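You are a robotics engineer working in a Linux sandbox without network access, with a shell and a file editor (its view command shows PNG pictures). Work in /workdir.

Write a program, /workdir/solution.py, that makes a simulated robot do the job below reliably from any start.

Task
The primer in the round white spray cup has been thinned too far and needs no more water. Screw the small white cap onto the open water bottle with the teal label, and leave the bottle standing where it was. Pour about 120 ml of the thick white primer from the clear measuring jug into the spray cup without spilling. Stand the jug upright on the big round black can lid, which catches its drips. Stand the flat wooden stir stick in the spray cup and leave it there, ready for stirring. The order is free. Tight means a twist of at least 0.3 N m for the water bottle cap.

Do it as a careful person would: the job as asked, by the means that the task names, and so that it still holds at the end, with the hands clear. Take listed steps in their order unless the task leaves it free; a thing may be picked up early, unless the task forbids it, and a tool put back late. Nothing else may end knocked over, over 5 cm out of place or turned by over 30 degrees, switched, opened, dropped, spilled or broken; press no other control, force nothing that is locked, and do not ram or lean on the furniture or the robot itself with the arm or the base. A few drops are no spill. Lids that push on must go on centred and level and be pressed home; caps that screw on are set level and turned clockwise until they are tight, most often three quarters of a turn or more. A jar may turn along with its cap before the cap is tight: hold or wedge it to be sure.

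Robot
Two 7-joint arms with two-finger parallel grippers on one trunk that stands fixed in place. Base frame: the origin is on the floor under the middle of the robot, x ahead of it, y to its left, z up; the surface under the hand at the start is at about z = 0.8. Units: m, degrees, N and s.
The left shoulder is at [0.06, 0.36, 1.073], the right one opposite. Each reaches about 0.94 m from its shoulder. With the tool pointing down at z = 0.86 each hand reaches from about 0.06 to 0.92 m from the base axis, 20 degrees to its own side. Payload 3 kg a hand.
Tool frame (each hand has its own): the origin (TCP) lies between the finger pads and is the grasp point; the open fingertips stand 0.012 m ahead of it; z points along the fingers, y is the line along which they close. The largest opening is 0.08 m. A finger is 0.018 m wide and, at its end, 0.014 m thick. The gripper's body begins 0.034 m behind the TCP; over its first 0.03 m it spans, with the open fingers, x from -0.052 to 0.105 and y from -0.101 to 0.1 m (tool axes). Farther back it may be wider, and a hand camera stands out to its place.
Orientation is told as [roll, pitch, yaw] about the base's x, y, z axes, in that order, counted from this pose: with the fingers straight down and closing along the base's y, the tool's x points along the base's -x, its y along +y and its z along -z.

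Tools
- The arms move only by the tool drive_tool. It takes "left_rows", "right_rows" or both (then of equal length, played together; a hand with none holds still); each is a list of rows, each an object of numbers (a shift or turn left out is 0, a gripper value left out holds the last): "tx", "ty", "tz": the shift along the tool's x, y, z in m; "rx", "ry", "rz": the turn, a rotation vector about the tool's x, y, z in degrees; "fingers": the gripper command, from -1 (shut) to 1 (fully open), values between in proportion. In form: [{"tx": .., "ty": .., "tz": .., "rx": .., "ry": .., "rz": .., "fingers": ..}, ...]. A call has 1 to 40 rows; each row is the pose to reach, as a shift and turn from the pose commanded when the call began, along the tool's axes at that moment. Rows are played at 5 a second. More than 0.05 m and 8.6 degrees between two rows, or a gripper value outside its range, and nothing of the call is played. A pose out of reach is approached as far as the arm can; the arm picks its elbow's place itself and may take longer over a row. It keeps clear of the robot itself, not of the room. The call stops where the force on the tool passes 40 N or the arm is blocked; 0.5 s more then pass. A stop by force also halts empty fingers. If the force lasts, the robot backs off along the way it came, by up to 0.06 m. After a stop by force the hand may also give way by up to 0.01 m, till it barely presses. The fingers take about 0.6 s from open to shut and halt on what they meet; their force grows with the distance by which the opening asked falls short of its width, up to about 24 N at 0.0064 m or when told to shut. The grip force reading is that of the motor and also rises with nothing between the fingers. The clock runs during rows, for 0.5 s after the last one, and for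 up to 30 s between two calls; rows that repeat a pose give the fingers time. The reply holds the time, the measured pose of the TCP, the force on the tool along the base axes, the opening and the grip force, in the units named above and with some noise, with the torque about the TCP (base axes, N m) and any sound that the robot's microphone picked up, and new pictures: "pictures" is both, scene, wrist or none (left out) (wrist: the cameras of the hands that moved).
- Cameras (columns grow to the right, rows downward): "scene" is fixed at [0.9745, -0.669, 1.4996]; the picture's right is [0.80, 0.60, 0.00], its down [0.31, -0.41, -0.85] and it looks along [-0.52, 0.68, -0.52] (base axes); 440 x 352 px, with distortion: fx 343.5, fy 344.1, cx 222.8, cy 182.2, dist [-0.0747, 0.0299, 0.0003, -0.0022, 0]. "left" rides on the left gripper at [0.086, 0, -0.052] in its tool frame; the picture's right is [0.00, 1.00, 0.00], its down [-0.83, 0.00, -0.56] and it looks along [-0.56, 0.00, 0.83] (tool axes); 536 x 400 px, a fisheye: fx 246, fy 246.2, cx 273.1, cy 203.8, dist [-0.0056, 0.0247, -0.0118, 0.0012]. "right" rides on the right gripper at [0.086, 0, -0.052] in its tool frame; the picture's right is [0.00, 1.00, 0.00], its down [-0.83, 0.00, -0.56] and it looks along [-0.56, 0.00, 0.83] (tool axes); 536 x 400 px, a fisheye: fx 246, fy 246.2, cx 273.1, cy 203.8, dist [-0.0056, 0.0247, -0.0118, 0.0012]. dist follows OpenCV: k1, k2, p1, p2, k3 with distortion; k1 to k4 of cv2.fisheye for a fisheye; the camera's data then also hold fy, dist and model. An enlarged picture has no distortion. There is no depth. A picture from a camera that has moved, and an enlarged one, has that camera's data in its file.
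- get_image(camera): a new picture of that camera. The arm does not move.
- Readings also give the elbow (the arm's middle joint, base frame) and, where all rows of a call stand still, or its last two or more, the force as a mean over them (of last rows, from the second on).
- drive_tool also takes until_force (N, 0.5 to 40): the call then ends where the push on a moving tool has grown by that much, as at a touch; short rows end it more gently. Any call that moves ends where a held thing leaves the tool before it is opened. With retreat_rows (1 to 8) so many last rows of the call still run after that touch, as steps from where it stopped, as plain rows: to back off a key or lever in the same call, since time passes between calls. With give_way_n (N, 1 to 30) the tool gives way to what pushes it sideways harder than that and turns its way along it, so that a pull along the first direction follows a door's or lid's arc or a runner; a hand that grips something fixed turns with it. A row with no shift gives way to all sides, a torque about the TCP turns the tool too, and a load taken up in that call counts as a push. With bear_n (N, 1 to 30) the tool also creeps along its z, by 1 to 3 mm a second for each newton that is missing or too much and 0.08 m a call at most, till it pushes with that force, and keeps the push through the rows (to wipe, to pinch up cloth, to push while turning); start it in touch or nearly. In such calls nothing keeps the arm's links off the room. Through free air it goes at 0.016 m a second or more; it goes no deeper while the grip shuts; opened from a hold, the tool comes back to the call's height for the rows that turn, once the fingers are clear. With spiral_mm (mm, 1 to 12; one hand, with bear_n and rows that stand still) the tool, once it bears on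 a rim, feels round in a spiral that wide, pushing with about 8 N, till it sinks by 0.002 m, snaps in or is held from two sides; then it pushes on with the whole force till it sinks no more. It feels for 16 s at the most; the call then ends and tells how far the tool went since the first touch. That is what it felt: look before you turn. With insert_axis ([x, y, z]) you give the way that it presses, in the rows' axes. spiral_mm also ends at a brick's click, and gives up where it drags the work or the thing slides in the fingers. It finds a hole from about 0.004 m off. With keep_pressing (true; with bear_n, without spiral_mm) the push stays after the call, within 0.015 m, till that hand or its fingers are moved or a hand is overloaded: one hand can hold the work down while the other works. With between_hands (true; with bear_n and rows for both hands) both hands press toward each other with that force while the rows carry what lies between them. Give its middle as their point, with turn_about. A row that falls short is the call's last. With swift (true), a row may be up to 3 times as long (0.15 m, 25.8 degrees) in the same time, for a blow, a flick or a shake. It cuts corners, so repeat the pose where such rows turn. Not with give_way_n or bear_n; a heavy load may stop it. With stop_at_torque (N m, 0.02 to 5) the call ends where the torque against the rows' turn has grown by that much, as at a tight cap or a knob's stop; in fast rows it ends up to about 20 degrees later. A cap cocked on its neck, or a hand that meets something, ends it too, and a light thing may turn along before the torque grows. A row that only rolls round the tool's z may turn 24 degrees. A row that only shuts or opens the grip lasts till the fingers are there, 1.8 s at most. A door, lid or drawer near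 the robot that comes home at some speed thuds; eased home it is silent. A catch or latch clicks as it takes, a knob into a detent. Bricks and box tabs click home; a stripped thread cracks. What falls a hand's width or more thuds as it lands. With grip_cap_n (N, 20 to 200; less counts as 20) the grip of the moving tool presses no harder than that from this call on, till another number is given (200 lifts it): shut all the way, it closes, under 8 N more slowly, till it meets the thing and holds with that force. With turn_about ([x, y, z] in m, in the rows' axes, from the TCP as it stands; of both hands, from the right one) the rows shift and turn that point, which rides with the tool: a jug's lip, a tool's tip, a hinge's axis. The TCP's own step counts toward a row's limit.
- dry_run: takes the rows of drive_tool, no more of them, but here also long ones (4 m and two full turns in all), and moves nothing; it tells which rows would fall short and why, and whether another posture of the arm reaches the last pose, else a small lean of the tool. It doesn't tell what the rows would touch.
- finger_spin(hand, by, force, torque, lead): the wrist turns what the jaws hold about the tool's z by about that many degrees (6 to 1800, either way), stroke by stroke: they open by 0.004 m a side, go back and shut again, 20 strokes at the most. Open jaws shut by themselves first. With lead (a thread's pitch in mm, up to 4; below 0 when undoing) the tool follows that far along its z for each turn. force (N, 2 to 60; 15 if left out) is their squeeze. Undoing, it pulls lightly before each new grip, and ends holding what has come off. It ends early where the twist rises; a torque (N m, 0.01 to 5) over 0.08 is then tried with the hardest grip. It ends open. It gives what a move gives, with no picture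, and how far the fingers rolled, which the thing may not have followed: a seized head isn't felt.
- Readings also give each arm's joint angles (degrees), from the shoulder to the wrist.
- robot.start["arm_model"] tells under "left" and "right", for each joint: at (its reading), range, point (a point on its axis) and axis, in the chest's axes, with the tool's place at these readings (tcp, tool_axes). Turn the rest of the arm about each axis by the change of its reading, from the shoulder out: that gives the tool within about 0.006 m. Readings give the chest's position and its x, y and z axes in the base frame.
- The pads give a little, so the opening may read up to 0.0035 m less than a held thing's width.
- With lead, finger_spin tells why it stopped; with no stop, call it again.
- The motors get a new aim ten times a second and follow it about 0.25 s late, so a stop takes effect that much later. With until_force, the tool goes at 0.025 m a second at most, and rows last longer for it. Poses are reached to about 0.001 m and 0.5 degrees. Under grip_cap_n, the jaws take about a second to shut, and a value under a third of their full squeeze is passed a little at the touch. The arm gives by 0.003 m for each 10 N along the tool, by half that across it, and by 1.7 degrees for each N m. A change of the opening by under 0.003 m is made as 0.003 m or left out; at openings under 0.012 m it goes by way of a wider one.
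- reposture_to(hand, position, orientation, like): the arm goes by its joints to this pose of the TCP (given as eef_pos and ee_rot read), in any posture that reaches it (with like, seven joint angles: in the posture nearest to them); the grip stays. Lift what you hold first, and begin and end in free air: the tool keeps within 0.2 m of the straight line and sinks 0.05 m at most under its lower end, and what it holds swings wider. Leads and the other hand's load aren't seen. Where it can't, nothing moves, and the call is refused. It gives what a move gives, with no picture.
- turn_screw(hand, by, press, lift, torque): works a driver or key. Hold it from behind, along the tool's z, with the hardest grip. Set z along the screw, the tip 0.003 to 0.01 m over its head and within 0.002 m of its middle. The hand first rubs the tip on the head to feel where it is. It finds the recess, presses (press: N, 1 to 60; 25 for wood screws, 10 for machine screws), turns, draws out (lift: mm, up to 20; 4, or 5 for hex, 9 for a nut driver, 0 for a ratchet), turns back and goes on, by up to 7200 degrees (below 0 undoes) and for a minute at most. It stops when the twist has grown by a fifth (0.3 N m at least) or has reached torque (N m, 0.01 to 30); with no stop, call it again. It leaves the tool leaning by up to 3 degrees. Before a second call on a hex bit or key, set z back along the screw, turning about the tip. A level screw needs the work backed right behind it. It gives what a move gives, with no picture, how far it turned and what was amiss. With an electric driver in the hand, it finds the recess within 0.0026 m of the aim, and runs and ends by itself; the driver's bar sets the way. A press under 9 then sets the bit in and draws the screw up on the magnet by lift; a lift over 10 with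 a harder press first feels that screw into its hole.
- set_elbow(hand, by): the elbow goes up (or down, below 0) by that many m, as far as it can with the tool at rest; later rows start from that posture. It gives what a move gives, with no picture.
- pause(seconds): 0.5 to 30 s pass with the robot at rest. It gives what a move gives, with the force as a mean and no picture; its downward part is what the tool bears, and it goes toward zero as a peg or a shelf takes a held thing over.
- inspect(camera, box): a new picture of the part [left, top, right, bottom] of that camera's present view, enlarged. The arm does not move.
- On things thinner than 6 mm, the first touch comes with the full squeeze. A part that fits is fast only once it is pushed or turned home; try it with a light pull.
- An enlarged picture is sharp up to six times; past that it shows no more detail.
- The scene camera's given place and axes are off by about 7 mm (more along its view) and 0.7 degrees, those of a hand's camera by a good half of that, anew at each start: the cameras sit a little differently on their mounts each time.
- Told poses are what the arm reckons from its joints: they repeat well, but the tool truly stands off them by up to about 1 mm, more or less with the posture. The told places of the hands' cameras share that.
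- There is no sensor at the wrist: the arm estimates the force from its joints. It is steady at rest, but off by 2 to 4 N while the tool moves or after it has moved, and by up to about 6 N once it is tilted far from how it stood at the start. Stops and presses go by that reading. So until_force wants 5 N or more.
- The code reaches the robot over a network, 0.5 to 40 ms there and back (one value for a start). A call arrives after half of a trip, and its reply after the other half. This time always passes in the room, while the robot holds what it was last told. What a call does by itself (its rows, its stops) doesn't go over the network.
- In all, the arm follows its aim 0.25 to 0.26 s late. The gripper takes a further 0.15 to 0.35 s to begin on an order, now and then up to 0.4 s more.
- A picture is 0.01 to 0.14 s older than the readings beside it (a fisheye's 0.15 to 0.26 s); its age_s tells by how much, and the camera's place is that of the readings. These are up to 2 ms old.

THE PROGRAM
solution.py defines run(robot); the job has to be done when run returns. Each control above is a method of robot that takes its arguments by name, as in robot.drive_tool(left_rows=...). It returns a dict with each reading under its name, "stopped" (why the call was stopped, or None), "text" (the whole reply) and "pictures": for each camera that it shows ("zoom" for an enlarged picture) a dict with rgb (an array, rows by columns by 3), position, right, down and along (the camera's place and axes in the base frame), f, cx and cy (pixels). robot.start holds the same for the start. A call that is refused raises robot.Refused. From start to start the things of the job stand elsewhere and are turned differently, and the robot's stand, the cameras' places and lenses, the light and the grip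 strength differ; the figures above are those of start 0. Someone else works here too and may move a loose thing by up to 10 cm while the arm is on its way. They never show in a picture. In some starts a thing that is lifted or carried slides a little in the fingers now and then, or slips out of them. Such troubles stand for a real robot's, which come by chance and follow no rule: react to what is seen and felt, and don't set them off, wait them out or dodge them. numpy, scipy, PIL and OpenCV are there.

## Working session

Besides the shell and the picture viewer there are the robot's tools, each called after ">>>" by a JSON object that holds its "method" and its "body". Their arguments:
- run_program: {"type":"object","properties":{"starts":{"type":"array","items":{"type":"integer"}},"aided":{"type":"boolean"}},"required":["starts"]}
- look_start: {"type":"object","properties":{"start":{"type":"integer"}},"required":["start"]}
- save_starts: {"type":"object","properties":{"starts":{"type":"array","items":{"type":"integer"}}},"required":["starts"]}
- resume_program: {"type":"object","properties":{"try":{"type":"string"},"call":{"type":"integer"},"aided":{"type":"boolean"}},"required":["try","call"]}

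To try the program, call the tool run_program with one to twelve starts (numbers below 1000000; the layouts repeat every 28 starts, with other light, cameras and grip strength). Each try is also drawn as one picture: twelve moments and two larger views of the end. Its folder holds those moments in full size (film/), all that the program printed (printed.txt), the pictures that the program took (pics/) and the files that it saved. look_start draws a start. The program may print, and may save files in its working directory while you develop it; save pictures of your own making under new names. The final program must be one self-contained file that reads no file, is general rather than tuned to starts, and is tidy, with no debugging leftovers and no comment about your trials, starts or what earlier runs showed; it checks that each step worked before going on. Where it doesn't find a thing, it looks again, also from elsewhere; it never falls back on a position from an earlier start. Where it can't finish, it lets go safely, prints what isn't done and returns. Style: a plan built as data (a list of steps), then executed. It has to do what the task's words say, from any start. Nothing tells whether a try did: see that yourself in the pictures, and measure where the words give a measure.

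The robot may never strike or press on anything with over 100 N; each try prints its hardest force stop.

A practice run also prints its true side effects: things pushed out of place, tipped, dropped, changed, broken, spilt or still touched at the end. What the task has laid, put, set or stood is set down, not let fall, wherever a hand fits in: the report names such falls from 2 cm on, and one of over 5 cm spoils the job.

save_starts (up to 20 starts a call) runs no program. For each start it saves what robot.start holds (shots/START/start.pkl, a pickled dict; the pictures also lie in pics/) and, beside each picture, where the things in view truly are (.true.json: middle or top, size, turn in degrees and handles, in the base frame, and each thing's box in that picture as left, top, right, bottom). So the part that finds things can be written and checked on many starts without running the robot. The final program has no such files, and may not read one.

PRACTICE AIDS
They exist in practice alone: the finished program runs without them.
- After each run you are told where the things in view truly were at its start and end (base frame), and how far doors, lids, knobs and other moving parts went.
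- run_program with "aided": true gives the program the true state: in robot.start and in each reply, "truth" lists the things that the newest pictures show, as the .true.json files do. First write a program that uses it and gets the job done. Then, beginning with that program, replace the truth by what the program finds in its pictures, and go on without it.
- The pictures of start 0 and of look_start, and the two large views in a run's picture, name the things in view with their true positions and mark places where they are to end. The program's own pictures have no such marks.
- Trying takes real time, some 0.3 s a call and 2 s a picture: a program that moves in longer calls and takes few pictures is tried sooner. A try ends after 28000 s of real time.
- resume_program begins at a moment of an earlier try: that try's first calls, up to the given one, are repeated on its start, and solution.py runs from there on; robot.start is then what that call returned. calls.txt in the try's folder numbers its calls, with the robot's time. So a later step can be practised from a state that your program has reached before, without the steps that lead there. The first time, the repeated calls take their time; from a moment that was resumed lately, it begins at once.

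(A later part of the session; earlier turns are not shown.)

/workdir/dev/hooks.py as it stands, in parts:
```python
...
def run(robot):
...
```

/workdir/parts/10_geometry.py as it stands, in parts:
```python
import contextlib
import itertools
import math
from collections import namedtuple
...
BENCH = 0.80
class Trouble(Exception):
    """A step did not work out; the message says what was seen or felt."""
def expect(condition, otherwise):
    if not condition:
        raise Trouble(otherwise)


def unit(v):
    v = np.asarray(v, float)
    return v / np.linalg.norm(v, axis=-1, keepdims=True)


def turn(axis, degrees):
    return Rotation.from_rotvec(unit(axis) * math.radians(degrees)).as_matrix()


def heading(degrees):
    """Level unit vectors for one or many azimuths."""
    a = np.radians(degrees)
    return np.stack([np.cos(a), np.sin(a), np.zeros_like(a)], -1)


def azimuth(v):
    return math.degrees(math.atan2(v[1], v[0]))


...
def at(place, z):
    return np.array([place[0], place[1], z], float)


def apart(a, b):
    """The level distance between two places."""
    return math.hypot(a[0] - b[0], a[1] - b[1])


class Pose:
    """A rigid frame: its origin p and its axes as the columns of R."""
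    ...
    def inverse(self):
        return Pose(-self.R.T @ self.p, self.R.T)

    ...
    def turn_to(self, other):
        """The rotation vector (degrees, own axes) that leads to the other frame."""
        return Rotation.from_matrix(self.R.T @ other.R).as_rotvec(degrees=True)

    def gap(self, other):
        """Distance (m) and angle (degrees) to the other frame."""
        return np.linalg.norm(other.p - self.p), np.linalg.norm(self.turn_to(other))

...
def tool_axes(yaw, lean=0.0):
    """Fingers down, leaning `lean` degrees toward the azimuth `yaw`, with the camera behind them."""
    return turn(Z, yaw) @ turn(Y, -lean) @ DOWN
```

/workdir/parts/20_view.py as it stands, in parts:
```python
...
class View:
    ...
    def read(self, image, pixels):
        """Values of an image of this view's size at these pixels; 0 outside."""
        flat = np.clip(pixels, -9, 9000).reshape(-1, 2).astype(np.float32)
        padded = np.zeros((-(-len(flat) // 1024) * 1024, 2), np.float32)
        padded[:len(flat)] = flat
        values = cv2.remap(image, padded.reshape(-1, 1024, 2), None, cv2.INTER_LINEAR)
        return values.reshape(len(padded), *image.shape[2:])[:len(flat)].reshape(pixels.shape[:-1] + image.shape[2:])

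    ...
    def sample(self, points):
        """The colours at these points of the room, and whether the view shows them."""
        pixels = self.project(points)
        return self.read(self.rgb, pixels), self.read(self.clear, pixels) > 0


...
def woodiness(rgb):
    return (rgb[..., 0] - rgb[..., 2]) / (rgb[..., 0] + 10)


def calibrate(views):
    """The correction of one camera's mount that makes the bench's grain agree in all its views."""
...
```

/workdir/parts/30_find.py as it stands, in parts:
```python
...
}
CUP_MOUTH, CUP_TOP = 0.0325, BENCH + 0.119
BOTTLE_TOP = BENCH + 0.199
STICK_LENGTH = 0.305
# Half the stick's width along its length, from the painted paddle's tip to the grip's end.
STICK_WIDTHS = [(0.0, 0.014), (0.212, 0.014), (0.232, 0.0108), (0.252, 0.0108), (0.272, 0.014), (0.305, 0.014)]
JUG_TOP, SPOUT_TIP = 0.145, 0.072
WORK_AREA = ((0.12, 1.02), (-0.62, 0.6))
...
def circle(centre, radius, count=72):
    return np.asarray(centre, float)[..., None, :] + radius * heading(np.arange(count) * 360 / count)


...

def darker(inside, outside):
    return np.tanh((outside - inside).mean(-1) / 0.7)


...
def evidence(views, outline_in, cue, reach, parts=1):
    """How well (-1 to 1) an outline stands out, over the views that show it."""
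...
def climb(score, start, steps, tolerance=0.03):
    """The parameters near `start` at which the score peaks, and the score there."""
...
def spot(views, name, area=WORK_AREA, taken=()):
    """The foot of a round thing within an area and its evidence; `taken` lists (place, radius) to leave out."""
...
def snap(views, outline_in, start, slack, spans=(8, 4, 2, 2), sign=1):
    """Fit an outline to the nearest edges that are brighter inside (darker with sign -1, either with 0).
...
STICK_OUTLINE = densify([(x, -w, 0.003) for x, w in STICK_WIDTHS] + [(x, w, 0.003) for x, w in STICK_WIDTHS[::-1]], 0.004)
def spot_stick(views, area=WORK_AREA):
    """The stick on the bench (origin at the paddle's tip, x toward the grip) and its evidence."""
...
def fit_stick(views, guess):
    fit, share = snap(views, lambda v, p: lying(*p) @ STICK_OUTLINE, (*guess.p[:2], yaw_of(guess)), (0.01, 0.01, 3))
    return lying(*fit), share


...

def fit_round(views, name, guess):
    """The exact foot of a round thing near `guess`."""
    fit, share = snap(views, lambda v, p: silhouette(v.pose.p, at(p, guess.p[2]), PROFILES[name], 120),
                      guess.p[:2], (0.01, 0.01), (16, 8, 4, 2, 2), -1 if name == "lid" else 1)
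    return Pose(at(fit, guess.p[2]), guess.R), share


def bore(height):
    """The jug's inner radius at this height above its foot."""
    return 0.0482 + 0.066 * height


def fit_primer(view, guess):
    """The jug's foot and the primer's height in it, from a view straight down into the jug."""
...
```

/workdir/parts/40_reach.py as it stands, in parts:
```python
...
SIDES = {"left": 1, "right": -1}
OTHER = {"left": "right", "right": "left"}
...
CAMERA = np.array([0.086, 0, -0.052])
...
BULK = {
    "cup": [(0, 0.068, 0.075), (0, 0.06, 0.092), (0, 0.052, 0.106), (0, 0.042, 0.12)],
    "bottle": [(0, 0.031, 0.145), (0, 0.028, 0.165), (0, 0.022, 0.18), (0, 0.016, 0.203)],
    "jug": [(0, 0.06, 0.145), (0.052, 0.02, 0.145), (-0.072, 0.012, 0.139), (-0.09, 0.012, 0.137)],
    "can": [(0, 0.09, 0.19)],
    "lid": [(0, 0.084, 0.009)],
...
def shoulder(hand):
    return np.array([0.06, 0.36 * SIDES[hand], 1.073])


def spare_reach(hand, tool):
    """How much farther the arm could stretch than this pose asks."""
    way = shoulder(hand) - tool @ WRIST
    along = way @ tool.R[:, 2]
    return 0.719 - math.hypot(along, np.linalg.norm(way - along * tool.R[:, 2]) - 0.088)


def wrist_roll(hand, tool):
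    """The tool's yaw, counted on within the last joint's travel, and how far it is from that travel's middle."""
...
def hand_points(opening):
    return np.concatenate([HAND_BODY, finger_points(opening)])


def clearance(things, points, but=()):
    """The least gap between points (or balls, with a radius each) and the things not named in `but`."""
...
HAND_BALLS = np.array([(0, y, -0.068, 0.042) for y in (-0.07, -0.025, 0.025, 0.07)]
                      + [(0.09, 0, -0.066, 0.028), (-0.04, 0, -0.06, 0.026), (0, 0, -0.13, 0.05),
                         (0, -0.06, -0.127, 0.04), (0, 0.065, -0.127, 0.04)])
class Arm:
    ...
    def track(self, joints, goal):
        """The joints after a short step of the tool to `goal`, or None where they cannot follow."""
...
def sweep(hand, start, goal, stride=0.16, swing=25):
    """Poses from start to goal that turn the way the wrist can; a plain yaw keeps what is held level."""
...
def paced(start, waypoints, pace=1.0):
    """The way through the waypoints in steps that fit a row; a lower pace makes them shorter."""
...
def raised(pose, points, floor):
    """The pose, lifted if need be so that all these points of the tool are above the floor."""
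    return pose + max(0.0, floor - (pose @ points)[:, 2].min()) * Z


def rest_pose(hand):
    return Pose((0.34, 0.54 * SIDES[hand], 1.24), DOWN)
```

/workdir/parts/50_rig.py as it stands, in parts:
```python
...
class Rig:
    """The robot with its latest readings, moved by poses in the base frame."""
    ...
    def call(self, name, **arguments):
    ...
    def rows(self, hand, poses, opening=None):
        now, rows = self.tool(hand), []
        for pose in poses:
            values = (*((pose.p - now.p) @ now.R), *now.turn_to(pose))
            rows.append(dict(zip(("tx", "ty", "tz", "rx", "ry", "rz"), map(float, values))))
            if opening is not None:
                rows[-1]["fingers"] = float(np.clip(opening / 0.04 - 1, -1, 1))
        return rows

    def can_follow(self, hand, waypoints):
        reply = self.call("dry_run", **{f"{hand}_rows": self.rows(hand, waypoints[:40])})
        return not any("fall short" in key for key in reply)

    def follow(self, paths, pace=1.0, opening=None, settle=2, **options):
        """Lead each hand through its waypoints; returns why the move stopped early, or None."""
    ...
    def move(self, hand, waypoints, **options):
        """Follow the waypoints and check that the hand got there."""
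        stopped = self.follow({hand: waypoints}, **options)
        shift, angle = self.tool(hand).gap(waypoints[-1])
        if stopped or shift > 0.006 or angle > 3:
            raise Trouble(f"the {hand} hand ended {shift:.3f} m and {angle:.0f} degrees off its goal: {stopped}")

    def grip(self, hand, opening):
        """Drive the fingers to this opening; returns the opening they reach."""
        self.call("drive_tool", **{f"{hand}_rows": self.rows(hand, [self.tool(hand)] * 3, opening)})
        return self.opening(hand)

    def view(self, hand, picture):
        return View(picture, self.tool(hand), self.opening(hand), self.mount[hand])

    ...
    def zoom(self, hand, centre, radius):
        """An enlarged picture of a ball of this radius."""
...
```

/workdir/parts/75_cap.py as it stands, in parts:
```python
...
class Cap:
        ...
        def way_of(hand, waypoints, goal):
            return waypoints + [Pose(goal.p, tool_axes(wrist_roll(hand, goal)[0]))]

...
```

```bash
cd /workdir && cp -r parts dev/parts_v012 && python - <<'E'
import re
def sub(path, old, new, count=1):
    s=open(path).read(); assert old in s, (path, old); open(path,'w').write(s.replace(old,new,count))
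sub('parts/10_geometry.py','import contextlib\nimport itertools','import contextlib\nimport heapq\nimport itertools')
f='parts/30_find.py'
sub(f,'CUP_MOUTH, CUP_TOP = 0.0325, BENCH + 0.119','CUP_MOUTH, CUP_FLOOR, CUP_TOP = 0.0322, BENCH + 0.007, BENCH + 0.121')
sub(f,'STICK_LENGTH = 0.305\n','STICK_LENGTH = 0.305\nRIM_REST = 0.029                                 # from the cup\'s axis to a stick that leans flat on its rim\n')
sub(f,'''def darker(inside''','''def unlike(inside, outside):
    return np.tanh(np.linalg.norm(inside - outside, axis=-1) / 0.4)


def darker(inside''')
sub(f,'''def fit_round(views''','''def leaning_stick(cup, way, lean):
    """The stick standing on the cup's floor and leaning on its rim toward the azimuth `way`."""
    rim = Pose(at(cup.p, CUP_TOP) + RIM_REST * heading(way), turn(Z, way) @ turn(Y, lean - 90))
    return rim @ Pose((CUP_FLOOR - CUP_TOP) / math.cos(math.radians(lean)) * X)


def spot_stood_stick(views, cup):
    """The evidence for a stick that rises out of the cup, whichever way it leans."""
    upper = STICK_OUTLINE[STICK_OUTLINE[:, 0] > 0.15][::2]

    def scores(leans):
        outlines = np.array([leaning_stick(cup, *lean) @ upper for lean in leans])
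        return evidence(views, lambda v: outlines, unlike, 3.0)

    leans = np.array(list(itertools.product(range(0, 360, 4), np.arange(0, 44, 1.5))))
    return max(climb(lambda lean: scores([lean])[0], start, (3, 1), 0.1)[1] for start in leans[np.argsort(-scores(leans))[:4]])


def fit_round(views''')
sub(f,'''def bore(height):''','''def fit_cup(view, guess):
    """The cup's foot, by its outline and then by its mouth."""
    cup, share = fit_round([view], "cup", guess)
    fit, _ = snap([view], lambda v, p: circle(at(p, CUP_TOP), CUP_MOUTH, 120), cup.p[:2], (0.002, 0.002), (8, 4, 3, 2), -1)
    return Pose(at(fit, BENCH)), share


def bore(height):''')
s=open(f).read().rstrip('\n')+'''


def refit(view, name, guess):
    """Where a view shows a thing that is expected at `guess`, and the share of its outline found there."""
    if name == "jug":
        foot, _, share = fit_primer(view, guess)
        return Pose(foot, guess.R), share
    return fit_stick([view], guess) if name == "stick" else fit_round([view], name, guess)
'''
open(f,'w').write(s)
sub('parts/50_rig.py','''        now, rows = self.tool(hand), []
        for pose in poses:
            values = (*((pose.p - now.p) @ now.R), *now.turn_to(pose))
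''','''        now, rows, last = self.tool(hand), [], np.zeros(3)
        for pose in poses:
            short = now.turn_to(pose)
            around = short - 360 * short / max(np.linalg.norm(short), 1e-9)       # the same turn, the other way round
            last = min(short, around, key=lambda rotation: np.linalg.norm(rotation - last))
            values = (*((pose.p - now.p) @ now.R), *last)
''')
E
cat > parts/60_bench.py <<'E'


# ----------------------------------------------------------------------------- the bench

SURVEY = [((0.46, 0.20, 1.14), 0, -34), ((0.60, 0.22, 1.17), 0, 0),       # the left hand's place, yaw and lean
          ((0.50, 0.25, 1.15), -80, 0), ((0.55, 0.25, 1.15), -165, 0)]
SURVEY_SHIFTS = [(0, 0, 0), (-0.08, 0.1, 0.03), (0.06, -0.03, 0.05)]
LEAST_EVIDENCE = {"cup": 0.42, "jug": 0.5, "lid": 0.45, "bottle": 0.28, "stick": 0.55, "cap": 0.4, "can": 0.12}
# For the last look before a thing is touched: the least share of its outline, and how far off it may seem.
STILL_THERE = {"jug": (0.5, 0.006), "cap": (0.35, 0.004), "stick": (0.55, 0.006), "cup": (0.35, 0.02), "lid": (0.3, 0.025)}
FINGERTIP = 0.0128                               # the TCP's height with the fingertips just over a surface
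OPEN_HAND = hand_points(0.08)

Hold = namedtuple("Hold", "name grasp load")     # what a hand holds, where it took it, and the points of both


def strain(hand, *tools):
    """A cost that grows as the arm nears its full stretch or the wrist the end of its travel."""
    cost = 0.0
    for tool in tools:
        reach, roll = spare_reach(hand, tool), abs(wrist_roll(hand, tool)[1])
        if reach < 0.004 or roll > 170:
            return math.inf
        cost = max(cost, max(0.0, 1 - reach / 0.07) ** 2 + max(0.0, roll / 110 - 1))
    return cost


def crowding(gap, least, ample):
    """A cost for a clearance: none from `ample` on, unbearable under `least`."""
    return math.inf if gap < least else max(0.0, (ample - gap) / (ample - least))


def nearest_hand(place):
    return min(SIDES, key=lambda hand: apart(shoulder(hand), place))


class Bench:
    """What is known of the things on the bench, and how the hands get about over it."""

    def __init__(self, robot):
        self.rig = Rig(robot)
        self.things, self.held, self.doubted, self.rest_joints = {}, {}, {}, {}
        self.views, self.surveys = [], 0
        self.calibrated = dict.fromkeys(SIDES, False)

    def rehearse(self, hand, waypoints, beside=None):
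        """The cost of a way for the arm's links and joints, and the joints at its end.

        `beside` gives the other arm's joints, if they will differ from what they are now.
        """
        arm, trail = self.rig.arms[hand], [self.rig.joints(hand)]
        for pose in paced(self.rig.tool(hand), waypoints, 2.0):
            trail.append(arm.track(trail[-1], pose))
            if trail[-1] is None:
                return math.inf, None
        balls = np.array([arm.balls(joints) for joints in trail])
        other = self.rig.arms[OTHER[hand]].balls(self.rig.joints(OTHER[hand]) if beside is None else beside)
        between = np.linalg.norm(balls[..., None, :3] - other[:, :3], axis=-1) - balls[..., 3:] - other[:, 3]
        room = [min(clearance(self.things, links), (links[:, 2] - links[:, 3]).min() - BENCH)
                for links in balls[:, :-len(HAND_BALLS)]]
        slack = np.degrees(np.minimum(trail - arm.low, arm.high - trail).min(1))
        cost = 0.0
        for gaps, least, ample in ((room, 0.008, 0.05), (between.min((1, 2)), 0.015, 0.07), (slack, -1, 12)):
            cost += crowding(min(gaps), min(least, gaps[0] - 0.003), ample)       # a tight spot may always be left
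        return cost, trail[-1]

    def choose(self, options, way_of, what, further=None):
        """The cheapest of the options (cost, hand, ...) whose way, `way_of(hand, ...)`, passes rehearsal and dry run."""
        queue = sorted((option[0], False, rank) for rank, option in enumerate(options) if option[0] < math.inf)[:300]
        dry_runs = 0
        while queue and dry_runs < 25:
            cost, rehearsed, rank = heapq.heappop(queue)
            _, *option = options[rank]
            if rehearsed:
                dry_runs += 1
                if self.rig.can_follow(option[0], way_of(*option)):
                    return option
                continue
            extra, joints = self.rehearse(option[0], way_of(*option))
            if extra < math.inf and further:
                extra += further(joints)
            if extra < math.inf:
                heapq.heappush(queue, (cost + extra, True, rank))
        raise Trouble(f"no hand finds a way to {what}")

    def way_to(self, hand, goal, load=None, start=None):
        """Waypoints that go up, across above everything on the bench, and down to the goal."""
        if load is None:
            load = self.held[hand].load if hand in self.held else OPEN_HAND
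        floor = BENCH + 0.022 + max(height for name in ("bottle", *self.things) for _, _, height in BULK[name])
        first, last = (raised(pose, load, floor) for pose in (start or self.rig.tool(hand), goal))
        return [first] + [raised(pose, load, floor) for pose in sweep(hand, first, last)] + [goal]

    def turning(self, hand, goal):
        """A small cost for rolling the wrist from where it is to this pose."""
        return abs(wrist_roll(hand, goal)[0] - wrist_roll(hand, self.rig.tool(hand))[0]) / 300

    def park(self, *hands):
        """Take these hands to their places of rest, with the arms in their usual posture."""
        rig = self.rig
        for hand in hands:
            rest = rest_pose(hand)
            if apart(rig.tool(hand).p, rest.p) > 0.01:
                way = self.way_to(hand, rest)
                rig.follow({hand: way if self.rehearse(hand, way)[1] is not None else [way[0] + 0.08 * Z]}, settle=0)
            like = self.rest_joints.setdefault(hand, rig.joints(hand))
            if apart(rig.tool(hand).p, rest.p) > 0.01 or np.degrees(np.abs(rig.joints(hand) - like).max()) > 25:
                rig.call("reposture_to", hand=hand, position=rest.p.tolist(), orientation=[0, 0, 0],
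                         like=np.degrees(like).tolist())

    # ------------------------------------------------------------------------- looking

    def survey(self):
        """Look over the whole bench with both hands, each time from other places, and note where things are."""
        rig, views = self.rig, {hand: [] for hand in SIDES}
        shift = SURVEY_SHIFTS[self.surveys % len(SURVEY_SHIFTS)]
        self.surveys += 1
        self.park(*self.rest_joints)
        for place, yaw, lean in SURVEY:
            goals = {hand: Pose(np.add(place, shift) * (1, side, 1), tool_axes(side * yaw, lean))
                     for hand, side in SIDES.items()}
            rig.follow({hand: sweep(hand, rig.tool(hand), goal) for hand, goal in goals.items()},
                       opening=0.08, pictures="wrist")
            for hand in SIDES:
                views[hand].append(rig.view(hand, rig.state["pictures"][hand]))
        rig.follow({hand: sweep(hand, rig.tool(hand), rest_pose(hand)) for hand in SIDES}, settle=0)
        self.park(*SIDES)
        for hand in SIDES:
            if not self.calibrated[hand]:
                rig.mount[hand], self.calibrated[hand] = calibrate(views[hand])
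        self.views = views["left"] + views["right"]
        known, self.things = self.things, {name: pose for name, pose in self.things.items() if name not in LEAST_EVIDENCE}
        for name, least in LEAST_EVIDENCE.items():
            pose, strength = self.search(name)
            if strength >= least:
                unmoved = name in known and name != "stick" and apart(known[name].p, pose.p) < 0.01
                self.things[name] = known[name] if unmoved else pose

    def search(self, name):
        if name == "stick":
            return spot_stick(self.views)
        taken = [(pose @ (offset * X), radius + 0.01) for other, pose in self.things.items()
                 if other in LEAST_EVIDENCE and {other, name} != {"jug", "lid"} for offset, radius, _ in BULK[other]]
        return spot(self.views, name, ((0.5, 1.3), WORK_AREA[1]) if name == "can" else WORK_AREA, taken)

    def need(self, *names):
        """Make sure that these things have been found."""
        for _ in SURVEY_SHIFTS:
            if any(name not in self.things for name in names):
                self.survey()
        for name in names:
            expect(name in self.things, f"the {name} is nowhere to be seen")

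    def hover(self, hand, place, height, lean=-18):
        """Bring the hand's camera straight above a place."""
        if OTHER[hand] not in self.held:
            self.park(OTHER[hand])
        options = []
        for yaw in range(0, 360, 15):
            axes = tool_axes(yaw, lean)
            pose = Pose(at(place, height) - axes @ CAMERA, axes)
            cost = crowding(clearance(self.things, pose @ OPEN_HAND), 0.01, 0.02)
            options.append((cost + strain(hand, pose) + self.turning(hand, pose), hand, pose))
        _, pose = self.choose(options, self.way_to, "look down on its work")
        self.rig.move(hand, self.way_to(hand, pose))

    def watch(self, hand, centre, radius):
        """An enlarged picture of a place, from a resting hand that is turned toward it."""
        rest = rest_pose(hand).p
        slant = math.degrees(math.atan2(apart(centre, rest), rest[2] - centre[2]))
        goal = Pose(rest, tool_axes(azimuth(centre - rest), slant - 20))
        self.rig.follow({hand: sweep(hand, self.rig.tool(hand), goal)}, opening=0.08)
        return self.rig.zoom(hand, centre, radius)

    def confirm(self, name, view):
        """Check that nobody has moved a thing, unless it was doubted before and then found at the same place."""
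        known, (least, slack) = self.things[name], STILL_THERE[name]
        if name in self.doubted and apart(self.doubted[name].p, known.p) < slack:
            return
        found, share = refit(view, name, known)
        if share < least or apart(found.p, known.p) > slack:
            self.doubted[name] = known
            raise Trouble(f"the {name} no longer shows where it was")

    def examine_cup(self):
        self.need("cup")
        cup = self.things["cup"]
        hand = nearest_hand(cup.p)
        self.park(OTHER[hand])
        way = at(cup.p - shoulder(hand), 0)
        place = shoulder(hand) + unit(way) * min(np.linalg.norm(way) - 0.06, 0.72)
        self.rig.move(hand, self.way_to(hand, Pose(at(place, 1.1), tool_axes(azimuth(way)))))
        found, share = fit_cup(self.rig.zoom(hand, cup.p + 0.06 * Z, 0.1), cup)
        expect(share > 0.3, "the cup is not where it was")
        self.things["cup"] = found

    def is_bare(self, place):
        """Whether the last survey showed plain wood around this place."""
        samples = [view.sample(circle(at(place, BENCH), 0.03, 16)) for view in self.views]
        return np.mean(np.concatenate([woodiness(rgb)[seen] > 0.15 for rgb, seen in samples] + [[0]])) > 0.75

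    # ------------------------------------------------------------------------- taking and leaving

    def take(self, hand, name, widths, body):
        """Shut the fingers on a thing, whose points `body` gives in its own frame, and lift it a little."""
        rig = self.rig
        width, tool = rig.grip(hand, 0.0), rig.tool(hand)
        expect(widths[0] < width < widths[1], f"the fingers shut to {width:.4f} m, which is not the {name}")
        self.held[hand] = Hold(name, tool, np.concatenate([OPEN_HAND, tool.inverse() @ self.things.pop(name) @ body]))
        rig.move(hand, [tool + 0.03 * Z], pace=0.25)
        expect(rig.opening(hand) > width / 2, f"the {name} has slipped out of the fingers")

    def lower(self, hand, goal, beyond=0.0):
        """Lower the hand gently to this pose, and so far beyond unless it touches down; returns whether it did."""
        self.rig.follow({hand: [goal + 0.012 * Z]}, pace=0.1, settle=0, until_force=5)
        return bool(self.rig.follow({hand: [goal + -beyond * Z]}, pace=0.03, until_force=5))

    def release(self, hand):
        """Open the fingers gently and draw them back."""
        rig, width = self.rig, self.rig.opening(hand)
        for more in (0.003, 0.007, 0.011, 0.025):
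            rig.grip(hand, width + more)
        self.held.pop(hand, None)
        rig.follow({hand: [rig.tool(hand) @ Pose(-0.06 * Z)]}, pace=0.3, settle=0)

    def clear_hands(self):
        """Put back whatever is still carried, let go, and take both hands to rest."""
        rig = self.rig
        for hand in ("right", "left"):
            hold = self.held.get(hand)
            if hold and rig.opening(hand) > 0.002 and rig.tool(hand).gap(hold.grasp)[0] > 0.003:
                if apart(rig.tool(hand).p, hold.grasp.p) > 0.005:
                    with contextlib.suppress(Trouble):
                        rig.move(hand, self.way_to(hand, hold.grasp + 0.03 * Z), pace=0.5)
                self.lower(hand, hold.grasp)
            if hold or apart(rig.tool(hand).p, rest_pose(hand).p) > 0.01:
                self.release(hand)
                self.park(hand)
E
```

```text
(no output)
```

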